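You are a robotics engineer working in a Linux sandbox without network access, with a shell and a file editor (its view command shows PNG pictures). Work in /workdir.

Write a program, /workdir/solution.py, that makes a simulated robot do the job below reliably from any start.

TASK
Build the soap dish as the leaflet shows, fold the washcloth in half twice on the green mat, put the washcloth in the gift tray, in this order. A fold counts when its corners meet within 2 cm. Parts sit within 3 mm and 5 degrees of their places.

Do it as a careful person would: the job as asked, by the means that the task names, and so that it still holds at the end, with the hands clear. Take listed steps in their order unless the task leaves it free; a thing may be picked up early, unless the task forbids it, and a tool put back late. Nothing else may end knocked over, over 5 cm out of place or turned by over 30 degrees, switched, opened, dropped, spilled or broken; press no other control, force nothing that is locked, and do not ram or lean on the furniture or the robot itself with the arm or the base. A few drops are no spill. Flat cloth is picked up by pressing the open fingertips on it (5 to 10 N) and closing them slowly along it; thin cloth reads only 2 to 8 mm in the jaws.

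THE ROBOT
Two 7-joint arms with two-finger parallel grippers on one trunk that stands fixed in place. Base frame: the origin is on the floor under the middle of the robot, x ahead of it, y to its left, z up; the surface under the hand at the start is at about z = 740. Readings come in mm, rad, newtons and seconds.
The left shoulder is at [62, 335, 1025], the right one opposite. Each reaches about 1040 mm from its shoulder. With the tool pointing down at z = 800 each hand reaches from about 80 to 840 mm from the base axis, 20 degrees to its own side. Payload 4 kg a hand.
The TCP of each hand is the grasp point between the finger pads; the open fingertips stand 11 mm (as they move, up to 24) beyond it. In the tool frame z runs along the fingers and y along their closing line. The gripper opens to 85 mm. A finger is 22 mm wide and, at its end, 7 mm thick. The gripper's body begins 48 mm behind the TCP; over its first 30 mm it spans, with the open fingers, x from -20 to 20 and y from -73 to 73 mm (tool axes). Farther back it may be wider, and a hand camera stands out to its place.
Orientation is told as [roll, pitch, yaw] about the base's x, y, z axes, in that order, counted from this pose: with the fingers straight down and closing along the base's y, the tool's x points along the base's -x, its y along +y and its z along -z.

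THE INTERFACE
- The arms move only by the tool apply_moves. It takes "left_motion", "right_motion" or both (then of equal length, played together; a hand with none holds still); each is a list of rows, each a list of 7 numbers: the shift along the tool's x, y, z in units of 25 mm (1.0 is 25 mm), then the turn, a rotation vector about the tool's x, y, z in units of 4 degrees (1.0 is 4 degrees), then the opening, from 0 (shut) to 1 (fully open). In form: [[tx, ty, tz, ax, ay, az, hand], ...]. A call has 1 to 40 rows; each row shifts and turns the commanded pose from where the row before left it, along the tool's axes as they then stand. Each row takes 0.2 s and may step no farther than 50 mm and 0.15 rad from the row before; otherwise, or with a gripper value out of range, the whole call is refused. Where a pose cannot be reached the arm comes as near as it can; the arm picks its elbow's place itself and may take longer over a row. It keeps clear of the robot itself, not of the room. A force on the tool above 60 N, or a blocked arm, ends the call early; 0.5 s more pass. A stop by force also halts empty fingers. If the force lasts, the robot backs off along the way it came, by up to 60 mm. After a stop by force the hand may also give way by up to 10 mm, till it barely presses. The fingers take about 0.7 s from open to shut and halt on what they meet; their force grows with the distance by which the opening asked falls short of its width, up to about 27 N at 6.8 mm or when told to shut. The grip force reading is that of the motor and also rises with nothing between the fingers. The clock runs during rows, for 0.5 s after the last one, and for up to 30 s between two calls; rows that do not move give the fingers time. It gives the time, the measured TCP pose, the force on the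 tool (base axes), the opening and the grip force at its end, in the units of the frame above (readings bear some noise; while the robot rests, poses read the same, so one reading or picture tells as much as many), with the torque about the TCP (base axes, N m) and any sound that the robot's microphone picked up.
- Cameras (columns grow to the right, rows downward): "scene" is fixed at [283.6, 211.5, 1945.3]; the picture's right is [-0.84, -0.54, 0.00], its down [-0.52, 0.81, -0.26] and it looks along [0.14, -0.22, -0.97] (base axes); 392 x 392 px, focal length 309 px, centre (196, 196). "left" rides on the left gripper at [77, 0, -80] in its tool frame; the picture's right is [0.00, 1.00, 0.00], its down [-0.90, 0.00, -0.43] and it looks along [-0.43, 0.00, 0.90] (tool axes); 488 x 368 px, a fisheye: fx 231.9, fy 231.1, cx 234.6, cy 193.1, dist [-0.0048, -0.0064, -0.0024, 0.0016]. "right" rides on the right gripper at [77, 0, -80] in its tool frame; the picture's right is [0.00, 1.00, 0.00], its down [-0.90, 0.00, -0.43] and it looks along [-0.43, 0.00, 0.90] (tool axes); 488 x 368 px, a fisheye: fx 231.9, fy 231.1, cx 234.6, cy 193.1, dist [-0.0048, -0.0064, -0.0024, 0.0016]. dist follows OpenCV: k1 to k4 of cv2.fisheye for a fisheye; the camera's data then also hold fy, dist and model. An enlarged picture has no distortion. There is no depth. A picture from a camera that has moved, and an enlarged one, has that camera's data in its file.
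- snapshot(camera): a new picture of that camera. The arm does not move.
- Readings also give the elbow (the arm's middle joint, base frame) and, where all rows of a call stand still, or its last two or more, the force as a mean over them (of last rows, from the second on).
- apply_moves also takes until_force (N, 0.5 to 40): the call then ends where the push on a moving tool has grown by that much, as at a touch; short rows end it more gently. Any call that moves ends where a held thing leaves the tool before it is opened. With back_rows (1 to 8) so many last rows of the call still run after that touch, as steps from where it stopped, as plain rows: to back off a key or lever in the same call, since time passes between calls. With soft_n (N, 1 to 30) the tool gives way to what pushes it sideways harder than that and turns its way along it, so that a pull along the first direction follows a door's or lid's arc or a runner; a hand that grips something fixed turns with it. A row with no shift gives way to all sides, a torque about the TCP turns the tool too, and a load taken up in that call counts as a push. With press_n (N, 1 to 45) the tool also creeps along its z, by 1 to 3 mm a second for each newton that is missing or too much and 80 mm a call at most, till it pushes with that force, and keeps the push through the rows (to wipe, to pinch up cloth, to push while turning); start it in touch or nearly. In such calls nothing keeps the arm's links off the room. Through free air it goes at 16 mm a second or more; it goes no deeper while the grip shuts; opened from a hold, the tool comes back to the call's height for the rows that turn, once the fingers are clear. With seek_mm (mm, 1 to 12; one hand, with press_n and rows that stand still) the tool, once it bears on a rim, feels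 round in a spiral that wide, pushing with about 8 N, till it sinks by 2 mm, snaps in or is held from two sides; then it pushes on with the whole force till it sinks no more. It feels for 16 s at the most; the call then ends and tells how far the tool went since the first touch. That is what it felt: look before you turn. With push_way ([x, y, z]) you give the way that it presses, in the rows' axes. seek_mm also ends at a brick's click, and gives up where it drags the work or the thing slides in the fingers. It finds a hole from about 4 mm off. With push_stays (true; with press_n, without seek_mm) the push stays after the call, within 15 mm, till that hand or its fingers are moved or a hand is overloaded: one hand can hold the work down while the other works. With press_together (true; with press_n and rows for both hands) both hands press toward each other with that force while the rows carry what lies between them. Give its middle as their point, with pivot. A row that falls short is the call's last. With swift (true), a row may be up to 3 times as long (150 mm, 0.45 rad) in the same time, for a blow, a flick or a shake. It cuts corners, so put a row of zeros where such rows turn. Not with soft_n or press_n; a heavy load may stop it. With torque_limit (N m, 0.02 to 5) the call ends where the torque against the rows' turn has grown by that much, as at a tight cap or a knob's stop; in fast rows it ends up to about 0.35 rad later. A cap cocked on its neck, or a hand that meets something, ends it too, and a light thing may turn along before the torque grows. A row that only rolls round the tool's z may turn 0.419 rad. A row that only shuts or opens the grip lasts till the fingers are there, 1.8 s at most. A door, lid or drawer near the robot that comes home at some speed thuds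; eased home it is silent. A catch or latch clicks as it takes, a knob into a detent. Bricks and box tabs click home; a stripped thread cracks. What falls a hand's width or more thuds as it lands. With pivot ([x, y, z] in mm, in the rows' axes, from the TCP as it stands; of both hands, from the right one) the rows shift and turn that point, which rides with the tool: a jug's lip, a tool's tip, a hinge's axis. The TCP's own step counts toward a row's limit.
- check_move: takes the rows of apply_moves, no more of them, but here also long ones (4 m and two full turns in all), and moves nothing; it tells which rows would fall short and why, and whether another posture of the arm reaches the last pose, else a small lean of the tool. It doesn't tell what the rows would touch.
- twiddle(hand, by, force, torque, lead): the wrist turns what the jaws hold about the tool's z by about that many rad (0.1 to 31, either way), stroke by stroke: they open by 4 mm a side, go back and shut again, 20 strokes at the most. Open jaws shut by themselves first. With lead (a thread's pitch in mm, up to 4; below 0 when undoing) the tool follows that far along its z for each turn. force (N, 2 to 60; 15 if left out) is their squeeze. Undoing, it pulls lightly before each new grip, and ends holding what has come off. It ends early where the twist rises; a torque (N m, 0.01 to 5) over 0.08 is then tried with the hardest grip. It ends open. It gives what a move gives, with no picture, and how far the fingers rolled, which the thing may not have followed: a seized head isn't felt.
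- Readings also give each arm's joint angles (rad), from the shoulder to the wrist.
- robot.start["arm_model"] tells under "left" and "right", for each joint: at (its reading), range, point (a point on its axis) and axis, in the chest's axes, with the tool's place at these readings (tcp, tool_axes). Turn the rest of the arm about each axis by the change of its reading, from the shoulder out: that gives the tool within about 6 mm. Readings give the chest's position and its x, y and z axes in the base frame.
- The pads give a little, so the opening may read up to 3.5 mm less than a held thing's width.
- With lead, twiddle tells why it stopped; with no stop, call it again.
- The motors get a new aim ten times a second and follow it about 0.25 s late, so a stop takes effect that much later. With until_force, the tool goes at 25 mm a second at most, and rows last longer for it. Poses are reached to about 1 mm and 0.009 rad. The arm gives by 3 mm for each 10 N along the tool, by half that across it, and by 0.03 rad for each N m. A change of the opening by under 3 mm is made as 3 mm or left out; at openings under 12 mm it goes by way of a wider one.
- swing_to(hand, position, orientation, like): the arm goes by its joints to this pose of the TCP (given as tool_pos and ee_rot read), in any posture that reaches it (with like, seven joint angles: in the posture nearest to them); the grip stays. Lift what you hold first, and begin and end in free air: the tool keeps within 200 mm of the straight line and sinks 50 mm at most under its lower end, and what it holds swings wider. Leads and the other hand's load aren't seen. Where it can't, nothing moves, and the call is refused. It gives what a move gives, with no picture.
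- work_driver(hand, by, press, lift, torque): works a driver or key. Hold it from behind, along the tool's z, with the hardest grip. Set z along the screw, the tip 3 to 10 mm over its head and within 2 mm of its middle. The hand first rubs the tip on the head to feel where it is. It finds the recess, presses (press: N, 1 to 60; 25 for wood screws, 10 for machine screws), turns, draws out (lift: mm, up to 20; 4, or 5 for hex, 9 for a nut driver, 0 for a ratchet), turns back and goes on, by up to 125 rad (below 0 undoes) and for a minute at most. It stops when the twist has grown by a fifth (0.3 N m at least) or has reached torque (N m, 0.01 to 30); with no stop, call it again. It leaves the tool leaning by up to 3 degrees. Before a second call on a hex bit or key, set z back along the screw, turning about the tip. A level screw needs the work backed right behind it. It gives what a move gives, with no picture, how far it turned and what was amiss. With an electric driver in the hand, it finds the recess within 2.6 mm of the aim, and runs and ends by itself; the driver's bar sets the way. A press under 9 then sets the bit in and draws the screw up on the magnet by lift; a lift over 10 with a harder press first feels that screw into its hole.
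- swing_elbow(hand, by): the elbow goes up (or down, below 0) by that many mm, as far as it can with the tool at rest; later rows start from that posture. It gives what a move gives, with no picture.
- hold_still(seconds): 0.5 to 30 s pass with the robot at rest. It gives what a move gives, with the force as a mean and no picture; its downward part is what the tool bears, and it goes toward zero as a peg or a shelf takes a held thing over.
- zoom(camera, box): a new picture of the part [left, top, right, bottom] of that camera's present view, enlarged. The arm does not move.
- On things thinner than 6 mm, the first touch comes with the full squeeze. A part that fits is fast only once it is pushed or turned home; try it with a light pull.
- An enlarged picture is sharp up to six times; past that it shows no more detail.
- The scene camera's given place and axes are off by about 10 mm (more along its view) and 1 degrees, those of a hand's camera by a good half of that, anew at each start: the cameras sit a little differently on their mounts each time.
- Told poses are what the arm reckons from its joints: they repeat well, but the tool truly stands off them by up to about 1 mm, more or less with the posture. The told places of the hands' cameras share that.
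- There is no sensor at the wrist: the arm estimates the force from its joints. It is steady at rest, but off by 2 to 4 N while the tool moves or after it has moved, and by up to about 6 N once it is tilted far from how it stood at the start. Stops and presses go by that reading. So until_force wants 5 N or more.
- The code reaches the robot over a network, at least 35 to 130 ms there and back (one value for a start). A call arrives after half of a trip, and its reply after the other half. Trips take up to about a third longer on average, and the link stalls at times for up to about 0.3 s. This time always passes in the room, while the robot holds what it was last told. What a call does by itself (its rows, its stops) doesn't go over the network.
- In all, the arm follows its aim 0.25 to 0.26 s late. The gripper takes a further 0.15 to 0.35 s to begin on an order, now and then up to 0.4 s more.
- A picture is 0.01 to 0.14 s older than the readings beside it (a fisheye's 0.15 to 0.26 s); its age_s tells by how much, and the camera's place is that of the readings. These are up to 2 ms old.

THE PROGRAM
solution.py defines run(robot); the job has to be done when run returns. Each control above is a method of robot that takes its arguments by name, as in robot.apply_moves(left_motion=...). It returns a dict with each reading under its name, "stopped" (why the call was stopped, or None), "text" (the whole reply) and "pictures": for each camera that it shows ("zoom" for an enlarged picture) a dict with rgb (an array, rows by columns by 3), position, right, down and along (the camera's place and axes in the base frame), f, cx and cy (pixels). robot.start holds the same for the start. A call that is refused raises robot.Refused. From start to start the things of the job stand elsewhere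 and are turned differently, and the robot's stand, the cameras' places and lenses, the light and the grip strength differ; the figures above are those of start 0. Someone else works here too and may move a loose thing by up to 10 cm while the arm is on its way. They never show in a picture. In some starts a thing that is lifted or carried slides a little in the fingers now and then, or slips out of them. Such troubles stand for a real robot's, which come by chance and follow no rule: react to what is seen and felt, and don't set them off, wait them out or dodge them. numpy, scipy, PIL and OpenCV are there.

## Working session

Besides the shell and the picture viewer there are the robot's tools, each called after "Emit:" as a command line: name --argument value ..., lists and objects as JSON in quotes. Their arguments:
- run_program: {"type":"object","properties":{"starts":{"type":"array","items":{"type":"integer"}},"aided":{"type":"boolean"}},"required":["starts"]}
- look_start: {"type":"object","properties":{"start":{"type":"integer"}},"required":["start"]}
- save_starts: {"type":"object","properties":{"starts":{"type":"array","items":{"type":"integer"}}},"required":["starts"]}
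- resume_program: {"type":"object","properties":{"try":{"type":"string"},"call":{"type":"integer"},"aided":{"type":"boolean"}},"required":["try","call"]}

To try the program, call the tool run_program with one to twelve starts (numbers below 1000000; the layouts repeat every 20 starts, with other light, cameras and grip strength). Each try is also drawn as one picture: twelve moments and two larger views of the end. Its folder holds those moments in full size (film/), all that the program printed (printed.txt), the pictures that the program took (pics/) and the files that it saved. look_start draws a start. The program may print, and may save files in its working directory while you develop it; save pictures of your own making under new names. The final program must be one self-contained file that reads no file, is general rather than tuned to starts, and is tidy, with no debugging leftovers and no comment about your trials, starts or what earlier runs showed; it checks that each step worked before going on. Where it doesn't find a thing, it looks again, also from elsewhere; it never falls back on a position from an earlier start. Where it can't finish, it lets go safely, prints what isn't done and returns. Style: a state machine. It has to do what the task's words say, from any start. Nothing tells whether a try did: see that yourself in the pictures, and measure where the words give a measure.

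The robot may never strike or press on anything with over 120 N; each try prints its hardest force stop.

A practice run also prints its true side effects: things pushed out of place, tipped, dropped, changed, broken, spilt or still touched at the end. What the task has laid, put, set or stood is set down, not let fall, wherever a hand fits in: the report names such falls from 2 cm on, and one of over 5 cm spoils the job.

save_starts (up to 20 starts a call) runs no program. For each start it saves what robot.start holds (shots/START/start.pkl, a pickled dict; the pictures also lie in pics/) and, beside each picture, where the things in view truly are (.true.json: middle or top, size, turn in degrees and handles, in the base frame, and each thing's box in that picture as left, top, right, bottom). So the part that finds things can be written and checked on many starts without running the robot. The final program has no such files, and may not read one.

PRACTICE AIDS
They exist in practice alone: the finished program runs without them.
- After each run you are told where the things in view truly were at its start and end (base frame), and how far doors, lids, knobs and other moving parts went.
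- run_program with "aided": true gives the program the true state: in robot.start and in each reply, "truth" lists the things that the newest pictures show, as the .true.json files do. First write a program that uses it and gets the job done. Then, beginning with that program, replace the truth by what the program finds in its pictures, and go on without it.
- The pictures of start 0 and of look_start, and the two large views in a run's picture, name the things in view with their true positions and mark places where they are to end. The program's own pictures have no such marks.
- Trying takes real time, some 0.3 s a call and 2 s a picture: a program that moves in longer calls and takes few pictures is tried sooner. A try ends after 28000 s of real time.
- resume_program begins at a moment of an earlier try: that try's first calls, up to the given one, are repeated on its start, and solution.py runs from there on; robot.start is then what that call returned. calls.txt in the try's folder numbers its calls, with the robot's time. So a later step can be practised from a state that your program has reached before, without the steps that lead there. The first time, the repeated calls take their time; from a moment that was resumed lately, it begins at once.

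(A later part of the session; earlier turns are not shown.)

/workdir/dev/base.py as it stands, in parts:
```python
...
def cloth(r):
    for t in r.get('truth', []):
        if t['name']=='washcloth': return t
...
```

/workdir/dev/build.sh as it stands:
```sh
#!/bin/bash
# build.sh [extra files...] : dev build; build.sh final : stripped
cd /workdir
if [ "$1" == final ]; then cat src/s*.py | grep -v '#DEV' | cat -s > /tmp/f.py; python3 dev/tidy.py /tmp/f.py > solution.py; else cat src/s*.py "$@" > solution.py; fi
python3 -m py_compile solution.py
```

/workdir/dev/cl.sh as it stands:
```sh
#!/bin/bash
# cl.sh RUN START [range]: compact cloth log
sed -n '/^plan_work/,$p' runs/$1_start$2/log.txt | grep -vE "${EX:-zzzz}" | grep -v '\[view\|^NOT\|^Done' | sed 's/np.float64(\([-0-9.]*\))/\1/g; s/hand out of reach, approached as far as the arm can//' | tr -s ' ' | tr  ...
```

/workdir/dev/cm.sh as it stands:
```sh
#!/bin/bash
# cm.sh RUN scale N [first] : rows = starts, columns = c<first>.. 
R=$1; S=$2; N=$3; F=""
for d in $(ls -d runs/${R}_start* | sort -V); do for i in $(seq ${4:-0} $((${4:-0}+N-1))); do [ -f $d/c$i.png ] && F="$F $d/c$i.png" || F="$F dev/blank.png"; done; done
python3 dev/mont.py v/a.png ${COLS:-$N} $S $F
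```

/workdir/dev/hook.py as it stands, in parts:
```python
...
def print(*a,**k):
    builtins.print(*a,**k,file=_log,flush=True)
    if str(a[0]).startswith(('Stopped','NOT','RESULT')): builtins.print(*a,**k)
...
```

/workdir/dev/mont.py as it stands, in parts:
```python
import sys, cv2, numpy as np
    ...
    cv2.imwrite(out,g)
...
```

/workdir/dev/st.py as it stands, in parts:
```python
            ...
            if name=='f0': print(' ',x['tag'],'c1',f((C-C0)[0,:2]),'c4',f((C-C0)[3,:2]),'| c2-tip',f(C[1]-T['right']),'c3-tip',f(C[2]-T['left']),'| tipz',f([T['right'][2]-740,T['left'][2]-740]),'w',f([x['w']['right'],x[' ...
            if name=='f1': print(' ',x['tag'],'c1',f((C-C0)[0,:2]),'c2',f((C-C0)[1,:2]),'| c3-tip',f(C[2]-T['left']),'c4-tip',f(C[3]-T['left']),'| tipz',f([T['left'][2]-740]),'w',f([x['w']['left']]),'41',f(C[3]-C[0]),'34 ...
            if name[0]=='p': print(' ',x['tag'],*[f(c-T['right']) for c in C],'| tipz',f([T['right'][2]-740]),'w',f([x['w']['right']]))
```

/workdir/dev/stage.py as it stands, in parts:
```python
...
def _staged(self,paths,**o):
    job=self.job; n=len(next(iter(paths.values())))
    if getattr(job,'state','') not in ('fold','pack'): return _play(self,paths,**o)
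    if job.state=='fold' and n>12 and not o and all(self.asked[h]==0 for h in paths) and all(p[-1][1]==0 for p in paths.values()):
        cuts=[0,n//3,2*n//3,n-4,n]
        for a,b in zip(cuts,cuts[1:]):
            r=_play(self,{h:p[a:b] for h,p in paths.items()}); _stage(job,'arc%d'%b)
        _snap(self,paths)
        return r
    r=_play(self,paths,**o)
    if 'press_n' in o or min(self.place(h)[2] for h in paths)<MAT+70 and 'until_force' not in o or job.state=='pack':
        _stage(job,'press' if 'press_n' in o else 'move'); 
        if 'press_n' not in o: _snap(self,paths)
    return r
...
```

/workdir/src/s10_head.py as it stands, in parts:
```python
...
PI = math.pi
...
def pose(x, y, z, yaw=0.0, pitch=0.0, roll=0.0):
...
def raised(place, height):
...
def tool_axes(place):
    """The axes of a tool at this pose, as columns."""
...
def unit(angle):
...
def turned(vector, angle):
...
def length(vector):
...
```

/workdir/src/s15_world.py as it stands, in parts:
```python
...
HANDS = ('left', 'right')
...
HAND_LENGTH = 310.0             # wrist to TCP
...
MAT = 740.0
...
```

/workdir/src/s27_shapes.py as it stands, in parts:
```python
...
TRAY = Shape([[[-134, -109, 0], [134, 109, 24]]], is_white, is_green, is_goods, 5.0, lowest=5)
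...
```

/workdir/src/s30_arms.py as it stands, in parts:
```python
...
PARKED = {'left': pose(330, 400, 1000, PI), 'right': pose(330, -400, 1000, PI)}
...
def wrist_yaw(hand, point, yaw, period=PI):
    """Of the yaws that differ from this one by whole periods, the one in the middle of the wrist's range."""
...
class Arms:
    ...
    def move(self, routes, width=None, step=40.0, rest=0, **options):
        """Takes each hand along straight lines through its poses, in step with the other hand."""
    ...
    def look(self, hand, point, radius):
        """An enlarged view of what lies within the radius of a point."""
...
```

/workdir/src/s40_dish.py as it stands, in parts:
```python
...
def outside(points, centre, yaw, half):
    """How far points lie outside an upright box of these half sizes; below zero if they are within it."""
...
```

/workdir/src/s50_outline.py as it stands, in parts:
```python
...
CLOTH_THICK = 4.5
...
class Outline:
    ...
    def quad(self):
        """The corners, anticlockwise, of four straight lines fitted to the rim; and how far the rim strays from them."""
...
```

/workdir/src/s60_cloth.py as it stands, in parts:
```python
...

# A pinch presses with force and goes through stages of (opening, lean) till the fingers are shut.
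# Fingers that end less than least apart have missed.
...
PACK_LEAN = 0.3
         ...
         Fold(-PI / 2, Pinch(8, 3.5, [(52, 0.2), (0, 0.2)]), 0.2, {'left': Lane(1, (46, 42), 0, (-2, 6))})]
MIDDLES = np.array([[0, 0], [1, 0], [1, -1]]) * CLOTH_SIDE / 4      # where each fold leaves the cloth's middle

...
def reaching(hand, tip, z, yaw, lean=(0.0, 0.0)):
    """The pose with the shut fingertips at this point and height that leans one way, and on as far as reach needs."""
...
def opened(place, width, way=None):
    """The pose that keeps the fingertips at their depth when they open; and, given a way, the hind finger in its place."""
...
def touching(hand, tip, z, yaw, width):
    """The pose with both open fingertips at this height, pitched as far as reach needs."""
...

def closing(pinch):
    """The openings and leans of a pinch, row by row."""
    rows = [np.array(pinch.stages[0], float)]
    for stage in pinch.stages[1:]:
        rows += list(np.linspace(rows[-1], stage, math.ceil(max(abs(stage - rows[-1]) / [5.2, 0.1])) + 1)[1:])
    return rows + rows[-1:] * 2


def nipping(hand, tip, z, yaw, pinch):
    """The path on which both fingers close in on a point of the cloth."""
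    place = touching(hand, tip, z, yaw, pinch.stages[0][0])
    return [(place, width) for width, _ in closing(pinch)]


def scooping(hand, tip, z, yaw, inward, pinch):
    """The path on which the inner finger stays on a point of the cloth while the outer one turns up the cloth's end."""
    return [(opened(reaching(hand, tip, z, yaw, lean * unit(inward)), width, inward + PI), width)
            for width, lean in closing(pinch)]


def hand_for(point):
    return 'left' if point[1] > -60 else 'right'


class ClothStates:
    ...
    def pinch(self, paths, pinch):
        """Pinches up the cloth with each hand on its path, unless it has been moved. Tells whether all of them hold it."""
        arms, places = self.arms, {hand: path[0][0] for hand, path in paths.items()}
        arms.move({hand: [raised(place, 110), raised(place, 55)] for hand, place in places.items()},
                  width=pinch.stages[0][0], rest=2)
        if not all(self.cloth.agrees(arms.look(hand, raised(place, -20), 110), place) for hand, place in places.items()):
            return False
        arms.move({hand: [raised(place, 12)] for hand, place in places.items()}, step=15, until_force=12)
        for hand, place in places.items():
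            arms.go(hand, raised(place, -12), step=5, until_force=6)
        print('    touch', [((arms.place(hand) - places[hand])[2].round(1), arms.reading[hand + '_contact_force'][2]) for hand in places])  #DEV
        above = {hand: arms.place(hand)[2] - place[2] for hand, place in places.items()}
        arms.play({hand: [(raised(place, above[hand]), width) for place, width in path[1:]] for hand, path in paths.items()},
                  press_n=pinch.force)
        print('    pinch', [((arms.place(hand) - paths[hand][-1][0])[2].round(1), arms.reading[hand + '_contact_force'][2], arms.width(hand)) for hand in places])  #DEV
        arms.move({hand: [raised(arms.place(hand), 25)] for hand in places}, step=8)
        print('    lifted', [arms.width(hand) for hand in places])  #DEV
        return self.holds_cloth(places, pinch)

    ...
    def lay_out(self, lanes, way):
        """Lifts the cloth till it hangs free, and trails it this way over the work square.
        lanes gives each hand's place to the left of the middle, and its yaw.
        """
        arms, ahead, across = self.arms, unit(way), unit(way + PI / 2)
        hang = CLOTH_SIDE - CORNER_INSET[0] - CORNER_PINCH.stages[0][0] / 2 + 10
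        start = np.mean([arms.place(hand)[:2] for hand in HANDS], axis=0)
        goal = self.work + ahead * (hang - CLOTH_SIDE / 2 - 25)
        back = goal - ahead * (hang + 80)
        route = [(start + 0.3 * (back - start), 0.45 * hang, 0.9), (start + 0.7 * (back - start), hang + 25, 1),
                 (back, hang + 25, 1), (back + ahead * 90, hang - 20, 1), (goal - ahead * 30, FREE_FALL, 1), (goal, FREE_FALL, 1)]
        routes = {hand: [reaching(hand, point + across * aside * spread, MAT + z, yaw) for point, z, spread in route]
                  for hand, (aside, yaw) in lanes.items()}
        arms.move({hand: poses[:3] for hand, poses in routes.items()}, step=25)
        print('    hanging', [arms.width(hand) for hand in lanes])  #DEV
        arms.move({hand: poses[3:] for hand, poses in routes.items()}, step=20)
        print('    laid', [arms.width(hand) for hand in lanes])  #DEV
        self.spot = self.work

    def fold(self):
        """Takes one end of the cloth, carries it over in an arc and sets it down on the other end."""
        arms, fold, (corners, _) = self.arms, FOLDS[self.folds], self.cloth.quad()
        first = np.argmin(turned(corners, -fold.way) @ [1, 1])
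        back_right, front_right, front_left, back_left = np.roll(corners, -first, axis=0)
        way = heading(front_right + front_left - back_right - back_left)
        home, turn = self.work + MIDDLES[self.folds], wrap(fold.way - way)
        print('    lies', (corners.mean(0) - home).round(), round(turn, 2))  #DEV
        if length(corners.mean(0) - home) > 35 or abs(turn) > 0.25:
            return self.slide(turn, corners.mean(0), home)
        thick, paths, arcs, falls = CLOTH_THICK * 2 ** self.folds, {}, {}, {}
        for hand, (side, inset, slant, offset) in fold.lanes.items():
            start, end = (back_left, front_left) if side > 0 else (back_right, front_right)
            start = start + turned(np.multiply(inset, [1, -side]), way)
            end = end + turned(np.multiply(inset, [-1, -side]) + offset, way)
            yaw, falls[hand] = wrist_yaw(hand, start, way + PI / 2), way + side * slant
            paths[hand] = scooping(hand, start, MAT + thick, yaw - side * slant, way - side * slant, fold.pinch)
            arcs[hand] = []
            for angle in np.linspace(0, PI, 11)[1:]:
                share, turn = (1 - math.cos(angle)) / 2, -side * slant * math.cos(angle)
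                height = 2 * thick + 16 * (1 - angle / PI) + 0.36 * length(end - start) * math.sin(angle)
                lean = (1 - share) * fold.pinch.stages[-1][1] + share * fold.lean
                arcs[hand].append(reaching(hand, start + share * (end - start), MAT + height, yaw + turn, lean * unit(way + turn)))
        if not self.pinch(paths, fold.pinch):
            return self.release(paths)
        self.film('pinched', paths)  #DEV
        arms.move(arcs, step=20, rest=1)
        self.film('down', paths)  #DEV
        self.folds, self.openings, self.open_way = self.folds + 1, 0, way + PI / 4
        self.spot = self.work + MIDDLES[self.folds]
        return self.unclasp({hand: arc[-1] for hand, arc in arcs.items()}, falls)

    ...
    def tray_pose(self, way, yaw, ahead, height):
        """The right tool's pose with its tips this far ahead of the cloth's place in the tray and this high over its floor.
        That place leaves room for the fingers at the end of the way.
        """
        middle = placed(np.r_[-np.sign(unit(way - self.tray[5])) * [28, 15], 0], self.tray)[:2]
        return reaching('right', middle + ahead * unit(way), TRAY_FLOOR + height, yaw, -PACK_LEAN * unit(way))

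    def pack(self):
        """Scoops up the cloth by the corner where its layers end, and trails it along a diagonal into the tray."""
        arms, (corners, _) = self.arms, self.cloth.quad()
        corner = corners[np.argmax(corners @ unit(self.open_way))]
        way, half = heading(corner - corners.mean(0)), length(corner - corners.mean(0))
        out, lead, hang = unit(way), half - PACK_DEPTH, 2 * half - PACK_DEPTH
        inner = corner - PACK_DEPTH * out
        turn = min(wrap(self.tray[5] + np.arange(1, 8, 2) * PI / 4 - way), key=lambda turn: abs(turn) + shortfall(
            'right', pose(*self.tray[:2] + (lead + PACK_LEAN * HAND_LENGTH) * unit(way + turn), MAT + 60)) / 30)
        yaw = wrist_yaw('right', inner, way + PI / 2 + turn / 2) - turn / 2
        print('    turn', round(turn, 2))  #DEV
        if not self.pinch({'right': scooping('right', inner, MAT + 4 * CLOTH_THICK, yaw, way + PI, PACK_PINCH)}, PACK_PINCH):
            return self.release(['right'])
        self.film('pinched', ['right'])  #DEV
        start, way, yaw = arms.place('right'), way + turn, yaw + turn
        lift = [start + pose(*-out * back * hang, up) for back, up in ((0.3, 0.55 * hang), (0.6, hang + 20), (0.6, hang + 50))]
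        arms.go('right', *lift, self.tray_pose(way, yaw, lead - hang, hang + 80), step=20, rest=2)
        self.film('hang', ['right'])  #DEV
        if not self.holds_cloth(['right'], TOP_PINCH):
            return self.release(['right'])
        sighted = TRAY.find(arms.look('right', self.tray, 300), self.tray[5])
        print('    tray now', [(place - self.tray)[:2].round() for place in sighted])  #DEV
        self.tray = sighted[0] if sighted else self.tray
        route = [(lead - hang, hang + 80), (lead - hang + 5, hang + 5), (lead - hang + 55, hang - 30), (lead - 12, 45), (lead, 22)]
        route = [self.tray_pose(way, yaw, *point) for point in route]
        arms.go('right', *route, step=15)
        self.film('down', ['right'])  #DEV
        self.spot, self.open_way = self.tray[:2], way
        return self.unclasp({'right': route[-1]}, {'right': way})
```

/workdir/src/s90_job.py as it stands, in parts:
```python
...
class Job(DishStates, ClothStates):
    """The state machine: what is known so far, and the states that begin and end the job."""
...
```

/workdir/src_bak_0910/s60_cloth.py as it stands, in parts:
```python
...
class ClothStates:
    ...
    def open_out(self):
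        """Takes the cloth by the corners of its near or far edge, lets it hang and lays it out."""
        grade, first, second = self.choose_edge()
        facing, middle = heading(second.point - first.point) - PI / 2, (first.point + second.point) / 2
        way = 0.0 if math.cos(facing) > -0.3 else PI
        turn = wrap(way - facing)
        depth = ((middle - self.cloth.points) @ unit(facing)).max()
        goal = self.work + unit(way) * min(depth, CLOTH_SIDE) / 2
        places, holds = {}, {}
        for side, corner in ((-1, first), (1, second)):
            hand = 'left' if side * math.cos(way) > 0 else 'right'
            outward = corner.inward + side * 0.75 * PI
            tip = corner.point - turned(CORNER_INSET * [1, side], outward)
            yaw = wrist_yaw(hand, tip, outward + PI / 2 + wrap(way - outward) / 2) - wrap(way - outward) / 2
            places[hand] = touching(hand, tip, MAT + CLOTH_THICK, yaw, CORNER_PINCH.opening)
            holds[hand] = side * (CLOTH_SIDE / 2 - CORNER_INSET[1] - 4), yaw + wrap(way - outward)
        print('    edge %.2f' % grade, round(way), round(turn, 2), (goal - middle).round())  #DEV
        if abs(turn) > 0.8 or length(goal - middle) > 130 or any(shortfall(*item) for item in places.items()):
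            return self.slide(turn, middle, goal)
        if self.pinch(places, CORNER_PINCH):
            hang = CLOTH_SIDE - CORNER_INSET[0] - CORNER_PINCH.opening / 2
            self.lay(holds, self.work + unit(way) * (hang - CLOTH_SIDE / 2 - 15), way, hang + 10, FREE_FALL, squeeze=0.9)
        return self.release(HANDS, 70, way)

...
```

```bash
cd /workdir; cp -r src src_bak_1250; python3 - <<'E'
import re
p='src/s60_cloth.py'; s=open(p).read()
a=s.index('# A pinch presses'); b=s.index('MIDDLES =')
s=s[:a]+'''# A pinch presses with force and shuts the fingers from an opening; if they end less than least apart, they have missed.
# In a scoop the hand leans, so that the outer finger stays on the floor while the inner one stands on the cloth.
Pinch = namedtuple('Pinch', 'opening force least lean', defaults=[0.0])
CORNER_PINCH = Pinch(36, 7, 2.5)
TOP_PINCH = Pinch(28, 6, 1.8)
PACK_PINCH = Pinch(60, 7, 6.0, 0.42)
CORNER_INSET = np.array([19.0, 17.0])   # from the edge that is taken, and from the side
FREE_FALL = 42.0                        # how high the fingers let go of a flap that is to spring flat
PACK_DEPTH = 44.0                       # how far from the corner the inner finger lands
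SQUEEZED = 2.6                          # the thickness of a layer under a pressing finger

# A fold takes one end of the cloth the given way over to the other end, and lets go of it at a height.
# The hands splay apart to have room. In its lane, on the left side (1) or the right (-1), a hand scoops with its inner
# finger at an inset (from the end, from the side), and sets that point down with an offset (ahead, to the left) from its
# mirror image. The first fold's offsets leave the upper layer short at the end where the second fold pushes it out.
Fold = namedtuple('Fold', 'way pinch height splay lanes')
Lane = namedtuple('Lane', 'side inset offset slant', defaults=[0.0])
FOLDS = [Fold(0.0, Pinch(39, 8, 1.5, 0.1), 15, 0.0,
              {'left': Lane(1, (36, 17), (0, -11)), 'right': Lane(-1, (36, 17), (3, -9))}),
         Fold(-PI / 2, Pinch(52, 8, 3.0, 0.2), 27, 0.15,
              {'left': Lane(1, (46, 20), (-2, 0)), 'right': Lane(-1, (46, 20), (-2, 0))})]
ARC = [(0.15, 0.24), (0.4, 0.37), (0.58, 0.36), (1.0, 0.0)]         # a fold's way ahead and up, as shares of its length
'''+s[b:]
a=s.index('def closing'); b=s.index('def hand_for')
s=s[:a]+'''def closing(pinch):
    """The openings of a pinch, row by row."""
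    return np.r_[np.linspace(pinch.opening, 0, math.ceil(pinch.opening / 5.2) + 1), 0, 0]


def nipping(hand, tip, z, yaw, pinch):
    """The path on which both fingers close in on a point of the cloth."""
    place = touching(hand, tip, z, yaw, pinch.opening)
    return [(place, width) for width in closing(pinch)]


def scooping(hand, tip, layers, yaw, inward, pinch, splay=0.0):
    """The path on which the inner finger stays on a point of the cloth while the outer one turns up the cloth's end."""
    place = reaching(hand, tip, MAT, yaw, turned([pinch.lean, splay], inward))
    slope = abs(tool_axes(place)[2, 1])
    return [(opened(raised(place, max(slope * width, layers * SQUEEZED)), width, inward + PI), width)
            for width in closing(pinch)]


'''+s[b:]
s=s.replace('''        arms.move({hand: [raised(place, 110), raised(place, 55)] for hand, place in places.items()},
                  width=pinch.stages[0][0], rest=2)
''','''        arms.move({hand: [raised(places[hand], 110), raised(places[hand], 55)] if hand in places else [PARKED[hand]] * 2
                   for hand in HANDS}, width=pinch.opening, rest=2)
''').replace('CORNER_PINCH.stages[0][0]','CORNER_PINCH.opening')
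a=s.index('        thick, paths, arcs, falls'); b=s.index('        if not self.pinch(paths, fold.pinch)')
s=s[:a]+'''        paths, arcs, falls = {}, {}, {}
        for hand, (side, inset, offset, slant) in fold.lanes.items():
            start, end = (back_left, front_left) if side > 0 else (back_right, front_right)
            start = start + turned(np.multiply(inset, [1, -side]), way)
            end = end + turned(np.multiply(inset, [-1, -side]) + offset, way)
            yaw, falls[hand] = wrist_yaw(hand, start, way - side * PI / 2, 2 * PI if fold.splay else PI), way + side * slant
            paths[hand] = scooping(hand, start, 2 ** self.folds, yaw - side * slant, way - side * slant, fold.pinch, -side * fold.splay)
            arcs[hand] = []
            for ahead, up in ARC:
                turn = side * slant * (2 * ahead - 1)
                arcs[hand].append(reaching(hand, start + ahead * (end - start), MAT + fold.height + up * length(end - start),
                                           yaw + turn, turned([fold.pinch.lean, -side * fold.splay], way + turn)))
'''+s[b:]
s=s.replace("TRAY_FLOOR + height, yaw, -PACK_LEAN * unit(way))","TRAY_FLOOR + height, yaw)")
s=s.replace("(lead + PACK_LEAN * HAND_LENGTH) * unit(way + turn), MAT + 60)","lead * unit(way + turn), MAT + 120)")
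s=s.replace("scooping('right', inner, MAT + 4 * CLOTH_THICK, yaw,","scooping('right', inner, 4, yaw,")
s=s.replace("(lead - 12, 45), (lead, 22)]","(lead - 20, 48), (lead, 27)]")
open(p,'w').write(s)
E
grep -n 'PACK_LEAN\|stages' src/*.py
cat > dev/v.py <<'E'
def _f2(op,inset,sl=0): return Fold(-PI/2, Pinch(op,8,3.0,0.2), 27, 0.15, {'left': Lane(1, inset, (-2, 0), sl), 'right': Lane(-1, (inset[0],20), (-2,0))})
F2=[_f2(52,(46,20)),_f2(44,(38,18)),_f2(54,(42,26),0.35)]
FOLDS[1]=F2[START%3]
E
cat > dev/c2.py <<'E'
START=int(os.getcwd().split('start')[-1])
class Test(Job):
    def inspect_dish(self): return self.plan_work if self.work is None else None
    def find_cloth(self):
        if self.visits['find_cloth']>7 or self.arms.reading['t']>230: return None
        k=self.folds; nxt=Job.find_cloth(self)
        if k==0: return nxt
        self.folds=k; q=self.cloth.quad()[0]; hand=hand_for(self.spot)
        if q is None: return None
        for way in ([PI/4,-PI/4] if k==1 else [self.open_way]):
            print('    corner',k); self.arms.look(hand,[*(q[np.argmax(q@unit(way))]-20*unit(way)),MAT+10*k],80)
        if self.visits.get('pack'): return None
        return self.fold if k==1 else self.after
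    def after(self):
        self.real=self.tray; self.tray=pose(*(self.work+[60,30]),MAT,PI/2); TRAY.find=lambda *a,**k: []
        self.over_tray=lambda p,m=0: outside(p,self.real,self.real[5],TRAY.half)<m
        return self.pack
def run(robot):
    j=Test(robot); j.run(j.get_ready)
E
grep -n 'def over_tray' -A3 src/*.py; sed -i 's/cuts=\[0,n\/\/3,2\*n\/\/3,n-4,n\]/cuts=[0,n-5,n]/; s/if tag==.hang.: raise Trouble(.enough.)/pass/' dev/stage.py; sed -i "s/if 'press_n' not in o: _snap(self,paths)/if 'press_n' not in o and job.state=='fold': _snap(self,paths)/" dev/stage.py; bash dev/build.sh dev/hook.py dev/stage.py dev/c2.py dev/v.py
```

```text
src/s40_dish.py:132:    def over_tray(self, points, margin=0.0):
src/s40_dish.py-133-        return outside(points, self.tray, self.tray[5], TRAY.half) < margin
src/s40_dish.py-134-
src/s40_dish.py-135-    def in_stock_area(self, points):
```

Emit:
run_program --starts '[36,37,38,39,40,41,42,44,46]' --aided true

```text
start 36: the program ran to its end; ended at 180 s after 121 calls; force stops 0; side effects: none; picture: runs/045_start36/film.png
truly, at the start (base frame, mm): soap dish frame middle [487.0, -182.0, 748.0], turned -77.0 degrees; wooden slat middle [629.0, -168.0, 754.0], turned -178.0 degrees; wooden slat middle [630.0, -206.0, 754.0], turned -178.0 degrees; wooden slat middle [632.0, -244.0, 754.0], turned -178.0 degrees; wooden slat middle [633.0, -282.0, 754.0], turned -178.0 degrees; wooden slat middle [634.0, -320.0, 754.0], turned -178.0 degrees; wooden slat middle [636.0, -358.0, 754.0], turned -178.0 degrees; violet soap bar middle [725.0, -259.0, 757.0], turned -88.0 degrees; washcloth middle [637.0, 291.0, 759.0], its own corners [[693.0, 246.0, 743.0], [592.0, 282.0, 743.0], [544.0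, 391.0, 748.0], [760.0, 331.0, 745.0]], 43% lying open; green mat top [784.0, -30.0, 740.0], turned 90.0 degrees; gift tray top [678.0, -261.0, 745.0], turned -88.0 degrees; gift tray middle [678.0, -261.0, 752.0], turned -88.0 degrees
truly, at the end (base frame, mm): soap dish frame middle [487.0, -182.0, 748.0], turned -77.0 degrees; wooden slat middle [629.0, -168.0, 754.0], turned -178.0 degrees; wooden slat middle [630.0, -206.0, 754.0], turned -178.0 degrees; wooden slat middle [632.0, -244.0, 754.0], turned -178.0 degrees; wooden slat middle [633.0, -282.0, 754.0], turned -178.0 degrees; wooden slat middle [634.0, -320.0, 754.0], turned -178.0 degrees; wooden slat middle [636.0, -358.0, 754.0], turned -178.0 degrees; violet soap bar middle [725.0, -259.0, 757.0], turned -88.0 degrees; washcloth middle [620.0, 145.0, 752.0], its own corners [[686.0, 74.0, 743.0], [688.0, 76.0, 750.0], [690.0, 92.0, 757.0], [706.0, 162.0, 748.0]], 31% lying open; green mat top [784.0, -30.0, 740.0], turned 90.0 degrees; gift tray top [678.0, -261.0, 745.0], turned -88.0 degrees

start 37: the program ran to its end; ended at 177 s after 116 calls; force stops 0; side effects: none; picture: runs/045_start37/film.png
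truly, at the start (base frame, mm): soap dish frame middle [482.0, -249.0, 748.0], turned -85.0 degrees; wooden slat middle [645.0, -165.0, 754.0], turned 178.0 degrees; wooden slat middle [644.0, -203.0, 754.0], turned 178.0 degrees; wooden slat middle [642.0, -241.0, 754.0], turned 178.0 degrees; wooden slat middle [640.0, -279.0, 754.0], turned 178.0 degrees; wooden slat middle [639.0, -317.0, 754.0], turned 178.0 degrees; wooden slat middle [637.0, -355.0, 754.0], turned 178.0 degrees; violet soap bar middle [734.0, -263.0, 757.0], turned -92.0 degrees; washcloth middle [647.0, 306.0, 759.0], its own corners [[665.0, 233.0, 743.0], [591.0, 329.0, 743.0], [610.0, 424.0, 744.0], [752.0, 248.0, 744.0]], 37% lying open; green mat top [784.0, -30.0, 740.0], turned 90.0 degrees; gift tray top [687.0, -262.0, 745.0], turned -92.0 degrees; gift tray middle [687.0, -262.0, 752.0], turned -92.0 degrees
truly, at the end (base frame, mm): soap dish frame middle [482.0, -249.0, 748.0], turned -85.0 degrees; wooden slat middle [627.0, -141.0, 754.0], turned -171.0 degrees; wooden slat middle [633.0, -178.0, 754.0], turned -171.0 degrees; wooden slat middle [639.0, -216.0, 754.0], turned -171.0 degrees; wooden slat middle [645.0, -253.0, 754.0], turned -171.0 degrees; wooden slat middle [651.0, -291.0, 754.0], turned -171.0 degrees; wooden slat middle [657.0, -328.0, 754.0], turned -171.0 degrees; violet soap bar middle [734.0, -220.0, 757.0], turned -81.0 degrees; washcloth middle [643.0, -26.0, 753.0], its own corners [[694.0, -84.0, 747.0], [671.0, -90.0, 758.0], [705.0, -83.0, 759.0], [700.0, -79.0, 744.0]], 28% lying open; green mat top [784.0, -30.0, 740.0], turned 90.0 degrees; gift tray top [688.0, -227.0, 745.0], turned -81.0 degrees; gift tray middle [688.0, -227.0, 752.0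], turned -81.0 degrees

start 38: the program ran to its end; ended at 180 s after 121 calls; force stops 0; side effects: none; picture: runs/045_start38/film.png
truly, at the start (base frame, mm): soap dish frame middle [417.0, -390.0, 748.0], turned -91.0 degrees; wooden slat middle [538.0, -267.0, 754.0], turned -179.0 degrees; wooden slat middle [538.0, -305.0, 754.0], turned -179.0 degrees; wooden slat middle [539.0, -343.0, 754.0], turned -179.0 degrees; wooden slat middle [539.0, -381.0, 754.0], turned -179.0 degrees; wooden slat middle [540.0, -419.0, 754.0], turned -179.0 degrees; wooden slat middle [540.0, -457.0, 754.0], turned -179.0 degrees; violet soap bar middle [632.0, -361.0, 757.0], turned -89.0 degrees; washcloth middle [536.0, 154.0, 760.0], its own corners [[582.0, 102.0, 743.0], [490.0, 160.0, 743.0], [465.0, 269.0, 751.0], [663.0, 158.0, 744.0]], 41% lying open; green mat top [684.0, -130.0, 740.0], turned 90.0 degrees; gift tray top [585.0, -361.0, 745.0], turned -89.0 degrees; gift tray middle [585.0, -361.0, 752.0], turned -89.0 degrees; wing nut middle [611.0, -700.0, 758.0], turned -180.0 degrees; wing nut middle [611.0, -750.0, 758.0], turned -180.0 degrees; short wall middle [759.0, -700.0, 773.0], turned -180.0 degrees; wing nut middle [611.0, -800.0, 758.0], turned -180.0 degrees
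truly, at the end (base frame, mm): soap dish frame middle [417.0, -390.0, 748.0], turned -91.0 degrees; wooden slat middle [538.0, -267.0, 754.0], turned -179.0 degrees; wooden slat middle [538.0, -305.0, 754.0], turned -179.0 degrees; wooden slat middle [539.0, -343.0, 754.0], turned -179.0 degrees; wooden slat middle [539.0, -381.0, 754.0], turned -179.0 degrees; wooden slat middle [540.0, -419.0, 754.0], turned -179.0 degrees; wooden slat middle [540.0, -457.0, 754.0], turned -179.0 degrees; violet soap bar middle [632.0, -361.0, 757.0], turned -89.0 degrees; washcloth middle [541.0, 86.0, 752.0], its own corners [[597.0, 13.0, 748.0], [597.0, 15.0, 754.0], [594.0, 29.0, 771.0], [606.0, 27.0, 743.0]], 27% lying open; green mat top [684.0, -130.0, 740.0], turned 90.0 degrees; gift tray top [585.0, -361.0, 745.0], turned -89.0 degrees; gift tray middle [585.0, -361.0, 752.0], turned -89.0 degrees; leaflet middle [833.0, -90.0, 873.0], turned -87.0 degrees

start 39: the program ran to its end; ended at 203 s after 125 calls; force stops 0; side effects: none; picture: runs/045_start39/film.png
truly, at the start (base frame, mm): soap dish frame middle [478.0, -205.0, 748.0], turned 85.0 degrees; wooden slat middle [644.0, -160.0, 754.0], turned 179.0 degrees; wooden slat middle [643.0, -198.0, 754.0], turned 179.0 degrees; wooden slat middle [643.0, -236.0, 754.0], turned 179.0 degrees; wooden slat middle [642.0, -274.0, 754.0], turned 179.0 degrees; wooden slat middle [641.0, -312.0, 754.0], turned 179.0 degrees; wooden slat middle [641.0, -350.0, 754.0], turned 179.0 degrees; violet soap bar middle [735.0, -256.0, 757.0], turned -91.0 degrees; washcloth middle [668.0, 274.0, 760.0], its own corners [[707.0, 214.0, 743.0], [625.0, 284.0, 743.0], [612.0, 399.0, 751.0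], [791.0, 275.0, 745.0]], 40% lying open; green mat top [784.0, -30.0, 740.0], turned 90.0 degrees; gift tray top [688.0, -256.0, 745.0], turned -91.0 degrees; gift tray middle [688.0, -256.0, 752.0], turned -91.0 degrees
truly, at the end (base frame, mm): soap dish frame middle [478.0, -205.0, 748.0], turned 85.0 degrees; wooden slat middle [644.0, -167.0, 754.0], turned 179.0 degrees; wooden slat middle [643.0, -205.0, 754.0], turned 179.0 degrees; wooden slat middle [642.0, -242.0, 754.0], turned 179.0 degrees; wooden slat middle [641.0, -280.0, 754.0], turned 179.0 degrees; wooden slat middle [640.0, -318.0, 754.0], turned 179.0 degrees; wooden slat middle [640.0, -357.0, 754.0], turned 179.0 degrees; violet soap bar middle [735.0, -263.0, 757.0], turned -91.0 degrees; washcloth middle [625.0, 112.0, 752.0], its own corners [[683.0, 42.0, 747.0], [681.0, 44.0, 758.0], [687.0, 59.0, 771.0], [690.0, 53.0, 743.0]], 28% lying open; green mat top [784.0, -30.0, 740.0], turned 90.0 degrees; gift tray top [688.0, -263.0, 745.0], turned -91.0 degrees

start 40: the program ran to its end; ended at 191 s after 121 calls; force stops 0; side effects: none; picture: runs/045_start40/film.png
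truly, at the start (base frame, mm): soap dish frame middle [432.0, -258.0, 748.0], turned -102.0 degrees; wooden slat middle [583.0, -214.0, 754.0], turned -177.0 degrees; wooden slat middle [585.0, -252.0, 754.0], turned -177.0 degrees; wooden slat middle [587.0, -290.0, 754.0], turned -177.0 degrees; wooden slat middle [589.0, -328.0, 754.0], turned -177.0 degrees; wooden slat middle [591.0, -366.0, 754.0], turned -177.0 degrees; wooden slat middle [592.0, -404.0, 754.0], turned -177.0 degrees; violet soap bar middle [681.0, -305.0, 757.0], turned -87.0 degrees; washcloth middle [547.0, 248.0, 758.0], its own corners [[599.0, 202.0, 743.0], [500.0, 245.0, 743.0], [451.0, 346.0, 752.0], [683.0, 275.0, 745.0]], 44% lying open; green mat top [734.0, -80.0, 740.0], turned 90.0 degrees; gift tray top [634.0, -307.0, 745.0], turned -87.0 degrees; gift tray middle [634.0, -307.0, 752.0], turned -87.0 degrees
truly, at the end (base frame, mm): soap dish frame middle [432.0, -258.0, 748.0], turned -102.0 degrees; wooden slat middle [583.0, -214.0, 754.0], turned -177.0 degrees; wooden slat middle [585.0, -252.0, 754.0], turned -177.0 degrees; wooden slat middle [587.0, -290.0, 754.0], turned -177.0 degrees; wooden slat middle [589.0, -328.0, 754.0], turned -177.0 degrees; wooden slat middle [591.0, -366.0, 754.0], turned -177.0 degrees; wooden slat middle [592.0, -404.0, 754.0], turned -177.0 degrees; violet soap bar middle [681.0, -305.0, 757.0], turned -87.0 degrees; washcloth middle [569.0, 86.0, 752.0], its own corners [[628.0, 19.0, 748.0], [631.0, 24.0, 755.0], [634.0, 36.0, 766.0], [642.0, 33.0, 745.0]], 28% lying open; green mat top [734.0, -80.0, 740.0], turned 90.0 degrees; gift tray top [634.0, -307.0, 745.0], turned -87.0 degrees; gift tray middle [634.0, -307.0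, 752.0], turned -87.0 degrees

start 41: the program ran to its end; ended at 181 s after 121 calls; force stops 0; side effects: none; picture: runs/045_start41/film.png
truly, at the start (base frame, mm): soap dish frame middle [333.0, -227.0, 748.0], turned -94.0 degrees; wooden slat middle [530.0, -197.0, 754.0], turned 168.0 degrees; wooden slat middle [522.0, -235.0, 754.0], turned 168.0 degrees; wooden slat middle [515.0, -272.0, 754.0], turned 168.0 degrees; wooden slat middle [507.0, -309.0, 754.0], turned 168.0 degrees; wooden slat middle [500.0, -346.0, 754.0], turned 168.0 degrees; wooden slat middle [492.0, -384.0, 754.0], turned 168.0 degrees; violet soap bar middle [602.0, -309.0, 757.0], turned -102.0 degrees; washcloth middle [467.0, 223.0, 758.0], its own corners [[523.0, 183.0, 743.0], [420.0, 212.0, 743.0], [359.0, 307.0, 748.0], [596.0, 271.0, 744.0]], 44% lying open; green mat top [634.0, -80.0, 740.0], turned 90.0 degrees; gift tray top [556.0, -300.0, 745.0], turned -102.0 degrees; gift tray middle [556.0, -300.0, 752.0], turned -102.0 degrees; leaflet middle [845.0, -6.0, 873.0], turned -86.0 degrees
truly, at the end (base frame, mm): soap dish frame middle [333.0, -227.0, 748.0], turned -94.0 degrees; wooden slat middle [530.0, -197.0, 754.0], turned 168.0 degrees; wooden slat middle [522.0, -235.0, 754.0], turned 168.0 degrees; wooden slat middle [515.0, -272.0, 754.0], turned 168.0 degrees; wooden slat middle [507.0, -309.0, 754.0], turned 168.0 degrees; wooden slat middle [500.0, -346.0, 754.0], turned 168.0 degrees; wooden slat middle [492.0, -384.0, 754.0], turned 168.0 degrees; violet soap bar middle [602.0, -309.0, 757.0], turned -102.0 degrees; washcloth middle [530.0, 82.0, 752.0], its own corners [[600.0, 21.0, 745.0], [598.0, 25.0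, 753.0], [591.0, 31.0, 773.0], [603.0, 40.0, 743.0]], 27% lying open; green mat top [634.0, -80.0, 740.0], turned 90.0 degrees; gift tray top [556.0, -300.0, 745.0], turned -102.0 degrees; gift tray middle [556.0, -300.0, 752.0], turned -102.0 degrees; wing nut middle [561.0, -650.0, 758.0], turned -180.0 degrees; leaflet middle [845.0, -6.0, 873.0], turned -86.0 degrees

start 42: the program ran to its end; ended at 191 s after 121 calls; force stops 0; side effects: none; picture: runs/045_start42/film.png
truly, at the start (base frame, mm): soap dish frame middle [411.0, -317.0, 748.0], turned -86.0 degrees; wooden slat middle [729.0, -369.0, 754.0], turned 88.0 degrees; wooden slat middle [691.0, -368.0, 754.0], turned 88.0 degrees; wooden slat middle [653.0, -367.0, 754.0], turned 88.0 degrees; wooden slat middle [615.0, -365.0, 754.0], turned 88.0 degrees; wooden slat middle [577.0, -364.0, 754.0], turned 88.0 degrees; wooden slat middle [539.0, -363.0, 754.0], turned 88.0 degrees; violet soap bar middle [630.0, -459.0, 757.0], turned 178.0 degrees; washcloth middle [625.0, 111.0, 760.0], its own corners [[663.0, 51.0, 743.0], [581.0, 117.0, 743.0], [564.0, 231.0, 749.0], [749.0, 118.0, 745.0]], 41% lying open; green mat top [734.0, -180.0, 740.0], turned 90.0 degrees; gift tray top [632.0, -412.0, 745.0], turned 178.0 degrees; gift tray middle [632.0, -412.0, 752.0], turned 178.0 degrees
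truly, at the end (base frame, mm): soap dish frame middle [411.0, -317.0, 748.0], turned -86.0 degrees; wooden slat middle [729.0, -369.0, 754.0], turned 88.0 degrees; wooden slat middle [691.0, -368.0, 754.0], turned 88.0 degrees; wooden slat middle [653.0, -367.0, 754.0], turned 88.0 degrees; wooden slat middle [615.0, -365.0, 754.0], turned 88.0 degrees; wooden slat middle [577.0, -364.0, 754.0], turned 88.0 degrees; wooden slat middle [539.0, -363.0, 754.0], turned 88.0 degrees; violet soap bar middle [630.0, -459.0, 757.0], turned 178.0 degrees; washcloth middle [576.0, 86.0, 753.0], its own corners [[632.0, 16.0, 748.0], [631.0, 19.0, 755.0], [635.0, 31.0, 771.0], [644.0, 25.0, 743.0]], 28% lying open; green mat top [734.0, -180.0, 740.0], turned 90.0 degrees; gift tray top [632.0, -412.0, 745.0], turned 178.0 degrees; gift tray middle [632.0, -412.0, 752.0], turned 178.0 degrees

start 44: the program ran to its end; ended at 202 s after 123 calls; force stops 0; side effects: face cloth is still touched; picture: runs/045_start44/film.png
truly, at the start (base frame, mm): soap dish frame middle [507.0, -84.0, 748.0], turned -89.0 degrees; wooden slat middle [628.0, -110.0, 754.0], turned -180.0 degrees; wooden slat middle [628.0, -148.0, 754.0], turned -180.0 degrees; wooden slat middle [628.0, -186.0, 754.0], turned -180.0 degrees; wooden slat middle [628.0, -224.0, 754.0], turned -180.0 degrees; wooden slat middle [628.0, -262.0, 754.0], turned -180.0 degrees; wooden slat middle [628.0, -300.0, 754.0], turned -180.0 degrees; violet soap bar middle [721.0, -205.0, 757.0], turned -90.0 degrees; washcloth middle [626.0, 342.0, 759.0], its own corners [[645.0, 274.0, 743.0], [563.0, 369.0, 744.0], [589.0, 466.0, 743.0], [735.0, 295.0, 744.0]], 37% lying open;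 green mat top [784.0, 20.0, 740.0], turned 90.0 degrees; gift tray top [674.0, -205.0, 745.0], turned -90.0 degrees; gift tray middle [674.0, -205.0, 752.0], turned -90.0 degrees
truly, at the end (base frame, mm): soap dish frame middle [507.0, -84.0, 748.0], turned -89.0 degrees; wooden slat middle [628.0, -110.0, 754.0], turned -180.0 degrees; wooden slat middle [628.0, -148.0, 754.0], turned -180.0 degrees; wooden slat middle [628.0, -186.0, 754.0], turned -180.0 degrees; wooden slat middle [628.0, -224.0, 754.0], turned -180.0 degrees; wooden slat middle [628.0, -262.0, 754.0], turned -180.0 degrees; wooden slat middle [628.0, -300.0, 754.0], turned -180.0 degrees; violet soap bar middle [721.0, -205.0, 757.0], turned -90.0 degrees; washcloth middle [702.0, 275.0, 890.0], its own corners [[693.0, 271.0, 970.0], [688.0, 268.0, 978.0], [698.0, 259.0, 990.0], [701.0, 181.0, 775.0]], 17% lying open; green mat top [784.0, 20.0, 740.0], turned 90.0 degrees; gift tray top [674.0, -205.0, 745.0], turned -90.0 degrees; leaflet middle [965.0, 3.0, 873.0], turned -93.0 degrees
Stopped: row 1 steps farther than a row can; nothing moved

start 46: the program ran to its end; ended at 180 s after 121 calls; force stops 0; side effects: none; picture: runs/045_start46/film.png
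truly, at the start (base frame, mm): soap dish frame middle [440.0, -342.0, 748.0], turned -93.0 degrees; wooden slat middle [583.0, -227.0, 754.0], turned -167.0 degrees; wooden slat middle [592.0, -264.0, 754.0], turned -167.0 degrees; wooden slat middle [600.0, -301.0, 754.0], turned -167.0 degrees; wooden slat middle [608.0, -338.0, 754.0], turned -167.0 degrees; wooden slat middle [617.0, -376.0, 754.0], turned -167.0 degrees; wooden slat middle [625.0, -413.0, 754.0], turned -167.0 degrees; violet soap bar middle [695.0, -299.0, 757.0], turned -77.0 degrees; washcloth middle [556.0, 181.0, 759.0], its own corners [[615.0, 139.0, 743.0], [512.0, 170.0, 743.0], [454.0, 273.0, 747.0], [681.0, 227.0, 745.0]], 44% lying open; green mat top [734.0, -130.0, 740.0], turned 90.0 degrees; gift tray top [649.0, -310.0, 745.0], turned -77.0 degrees; gift tray middle [649.0, -310.0, 752.0], turned -77.0 degrees
truly, at the end (base frame, mm): soap dish frame middle [440.0, -342.0, 748.0], turned -93.0 degrees; wooden slat middle [583.0, -227.0, 754.0], turned -167.0 degrees; wooden slat middle [592.0, -264.0, 754.0], turned -167.0 degrees; wooden slat middle [600.0, -301.0, 754.0], turned -167.0 degrees; wooden slat middle [608.0, -338.0, 754.0], turned -167.0 degrees; wooden slat middle [617.0, -376.0, 754.0], turned -167.0 degrees; wooden slat middle [625.0, -413.0, 754.0], turned -167.0 degrees; violet soap bar middle [695.0, -299.0, 757.0], turned -77.0 degrees; washcloth middle [574.0, 91.0, 752.0], its own corners [[642.0, 15.0, 743.0], [644.0, 23.0, 750.0], [642.0, 46.0, 760.0], [660.0, 122.0, 749.0]], 32% lying open; green mat top [734.0, -130.0, 740.0], turned 90.0 degrees; gift tray top [649.0, -310.0, 745.0], turned -77.0 degrees; gift tray middle [649.0, -310.0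, 752.0], turned -77.0 degrees
```

```bash
cd /workdir; python3 dev/fs.py 045; COLS=9 bash dev/cm.sh 045 0.45 1 4; cp v/a.png v/b.png; python3 dev/st.py 045 p2 36 37 38 44 46 | grep -A1 -E 'start|press' | grep -v '^--' | grep -v '  move' ; EX='touch|pinch|lifted|hanging|laid' bash dev/cl.sh 045 44 5; EX='touch|hanging|laid' bash dev/cl.sh 045 37 5
```

```text
36: F1 w4.4/4.4 R -4,-11,5 L 0,-10,17 slid 11,1 3,0 | w8.0/8.0 21 -6,-11 41 -3,4,18 34 0,-15 tot 26 S15 | w7.6 21 -20,-88 41 -16,-70,9 34 -2,-16 tot 104 S90 X
37: F1 w4.4/4.4 R -2,-8,4 L -4,-14,19 slid 9,-2 6,0 | w3.6/11.2 21 -3,-6 41 4,3,17 34 -9,-36 tot 42 S37 X | w3.6/11.2 21 -6,-5 41 5,-4,15 34 -34,-7 tot 12 S35 X
38: F1 w4.8/4.5 R -3,-12,2 L -5,-13,21 slid 10,1 3,0 | w7.2/10.4 21 -3,-11 41 -7,3,26 34 6,-15 tot 26 S16 | w8.8 21 -9,-14 41 -12,2,28 34 3,-14 tot 28 S17
39: F1 w4.0/4.8 R -10,-8,5 L -8,-11,18 slid 3,-1 11,-2 | w6.8/8.4 21 -10,-8 41 1,8,24 34 -6,-15 tot 23 S19 | w7.2 21 -7,-11 41 -3,6,28 34 -6,-15 tot 26 S17
40: F1 w4.4/4.8 R -17,-8,4 L -10,-13,20 slid 8,1 4,0 | w6.8/10.8 21 -18,-8 41 -8,12,23 34 0,-19 tot 27 S22 | w6.8 21 -14,-14 41 -8,3,21 34 -3,-12 tot 26 S20 X
41: F1 w5.6/2.8 R -6,-8,5 L 2,-14,16 slid 7,0 -1,1 | w7.3/12.0 21 -5,-8 41 -14,2,29 34 10,-10 tot 18 S14 | w7.3 21 -3,-19 41 -12,-9,30 34 7,-6 tot 25 S19
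42: F1 w4.8/3.1 R -10,-6,2 L -1,-14,17 slid 7,0 3,1 | w7.1/12.9 21 -8,-6 41 -2,6,20 34 -2,-12 tot 18 S13 | w8.2 21 -12,-9 41 -9,6,28 34 -4,-12 tot 21 S15
44: F1 w4.0/4.0 R 1,-9,5 L -6,-10,18 slid 6,-3 5,0 | w7.1/8.4 21 1,-9 41 -7,5,27 34 5,-16 tot 25 S17
46: F1 w6.4/3.1 R -6,-10,5 L -4,-11,17 slid 9,-1 5,-1 | w6.7/13.2 21 -6,-9 41 -6,20,18 34 2,-26 tot 35 S29 | w6.7 21 -18,-107 41 -18,-76,11 34 2,-23 tot 130 S109 X
start 36
  press 8,1,-3 -1,-7,4 3,-8,16 7,-3,21 | tipz 10 w 8
start 37
  press 22,10,-9 17,6,-8 -6,1,4 25,8,3 | tipz 11 w 29
start 38
  press 10,4,3 3,-5,4 6,-6,10 7,-3,21 | tipz 11 w 9
start 44
  press 8,0,-4 2,-4,1 2,-9,9 5,-5,23 | tipz 13 w 8
start 46
  press 9,4,-4 4,-6,10 9,-6,23 12,8,13 | tipz 11 w 7
F 119.0| !! right : row 1 (row 1: joint 4 at its end (1 is at the shoulder); short by 10.0 mm and 0.0 rad)| !! strained {'right': array([ -1.4  -1.2  -87.7  0.01 0.01 0. ])}| cloth 1 1 [643. 168.] area 0.511 [130. 271. 133. 272.] 3.2| TRUE open 0.52 [ 1 -9 5] [ -6 -10 18]| corner 1| corner 1|fold 133.6| lies [ 5. -7.] -0.09| !! right : row 28 (row 28: joint 4 at its end (1 is at the shoulder); short by 8.0 mm and 0.035 rad)| !! strained {'left': array([-0.27 0.33 54.49 -0.  0.01 0. ]) 'right': array([-2.96 -7.5  57.68 0.01 -0.  -0.03])}| agrees 103 1.0| agrees 103 1.0| down [7.1 8.4]| open [71.9 72.5]

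F 114.2| cloth 1 1 [642. 44.] area 0.507 [131. 271. 130. 273.] 2.6| TRUE open 0.53 [-2 -8 4] [ -4 -14 19]| corner 1| corner 1|fold 118.0| lies [ 4. -10.] 0.01| agrees 71 1.0| agrees 77 1.0| pinch [(0.6 7.3 4.4) (-0.1 8.8 11.6)]| lifted [4.0 11.6]| pinched [4.0 11.6]| down [3.6 11.2]| open [72.4 72.8]
```

View /workdir/v/b.png

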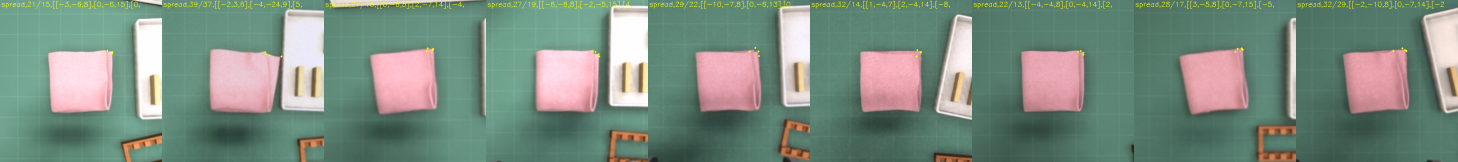

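```bash
cd /workdir; python3 dev/st.py 045 f0 36 39 40 | grep -v press | sed 's/| c2-tip.*| tipz/tipz/'; python3 dev/st.py 045 f1 36 39 41 46 | sed 's/| c3-tip/c3/; s/c4-tip/c4/'
```

```text
start 36
  move c1 0,0 c4 -1,1 tipz 24,23 w 4,4 R -233,-17,19 L -233,-13,21
  arc10 c1 0,0 c4 -1,1 tipz 61,62 w 4,4 R -92,-14,57 L -92,-13,60
  arc15 c1 5,0 c4 -1,0 tipz 15,14 w 4,4 R -42,-13,11 L -38,-12,12
  move c1 11,1 c4 3,0 tipz 18,19 w 72,72 R -4,-11,5 L 0,-10,17
start 39
  move c1 -1,0 c4 -1,2 tipz 24,25 w 5,4 R -234,2,37 L -234,-5,23
  arc10 c1 -1,0 c4 -1,2 tipz 63,62 w 5,4 R -91,-2,76 L -93,-13,60
  arc15 c1 0,-1 c4 1,1 tipz 15,16 w 5,4 R -38,-3,27 L -41,-13,14
  move c1 3,-1 c4 11,-2 tipz 19,19 w 72,73 R -10,-8,5 L -8,-11,18
start 40
  move c1 -2,-2 c4 -2,1 tipz 25,22 w 5,4 R -236,-6,39 L -233,-13,20
  arc10 c1 -2,-2 c4 -2,1 tipz 62,62 w 5,4 R -93,-5,76 L -92,-16,60
  arc15 c1 3,0 c4 2,0 tipz 15,15 w 5,4 R -42,-6,29 L -41,-15,13
  move c1 8,1 c4 4,0 tipz 18,18 w 72,72 R -17,-8,4 L -10,-13,20
start 36
  press c1 -4,0 c2 -5,0 c3 17,5,30 c4 15,7,11 | tipz 5 w 9 41 -16,219,10 34 2,-2,19
  move c1 -4,0 c2 -5,0 c3 17,6,30 c4 15,7,10 | tipz 24 w 8 41 -18,217,28 34 2,-1,20
  arc9 c1 -4,0 c2 -5,0 c3 15,6,31 c4 14,7,11 | tipz 79 w 8 41 -11,101,84 34 1,-1,20
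  arc14 c1 -3,-7 c2 -4,-7 c3 15,8,32 c4 15,8,11 | tipz 27 w 8 41 -12,48,32 34 0,0,21
  move c1 -4,-12 c2 -6,-12 c3 19,-22,-20 c4 19,-7,-12 | tipz 35 w 72 41 -3,4,19 34 0,-15,-8
start 39
  press c1 -1,0 c2 -1,0 c3 18,5,31 c4 26,4,1 | tipz 6 w 8 41 7,220,4 34 -8,1,30
  move c1 -1,0 c2 -2,0 c3 16,6,32 c4 25,4,1 | tipz 29 w 7 41 6,219,27 34 -9,2,31
  arc9 c1 -1,0 c2 -2,0 c3 15,8,33 c4 25,4,2 | tipz 76 w 7 41 4,103,75 34 -10,4,31
  arc14 c1 -1,-5 c2 -1,-5 c3 14,7,33 c4 25,3,3 | tipz 28 w 7 41 2,51,28 34 -11,4,30
  move c1 -2,-12 c2 -2,-12 c3 16,-26,-20 c4 22,-11,-7 | tipz 35 w 72 41 1,8,25 34 -6,-15,-13
start 41
  press c1 0,-1 c2 0,-1 c3 13,0,27 c4 4,0,-3 | tipz 7 w 8 41 -26,221,1 34 9,0,30
  move c1 0,0 c2 0,-1 c3 14,0,27 c4 5,-1,-2 | tipz 27 w 7 41 -27,218,22 34 9,1,29
  arc10 c1 0,0 c2 0,-1 c3 12,6,27 c4 2,2,-2 | tipz 71 w 7 41 -27,88,66 34 10,4,29
  arc15 c1 0,-3 c2 0,-3 c3 11,9,27 c4 1,2,-2 | tipz 28 w 7 41 -28,38,23 34 10,7,29
  move c1 0,-4 c2 1,-4 c3 12,-12,-20 c4 2,-2,-2 | tipz 34 w 72 41 -14,2,29 34 10,-10,-18
start 46
  press c1 0,0 c2 -1,1 c3 9,6,22 c4 17,3,-2 | tipz 5 w 8 41 -4,228,0 34 -8,3,24
  move c1 0,0 c2 -1,1 c3 9,5,21 c4 17,1,-3 | tipz 26 w 7 41 -5,225,20 34 -8,4,24
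  arc10 c1 0,0 c2 -1,1 c3 9,6,22 c4 17,2,-2 | tipz 75 w 7 41 -4,85,70 34 -8,4,24
  arc15 c1 0,-4 c2 0,-3 c3 8,6,22 c4 16,1,-2 | tipz 27 w 7 41 -5,33,22 34 -8,5,24
  move c1 3,-3 c2 3,-2 c3 19,-2,-20 c4 17,27,-14 | tipz 34 w 72 41 -6,23,17 34 2,-29,-6
```

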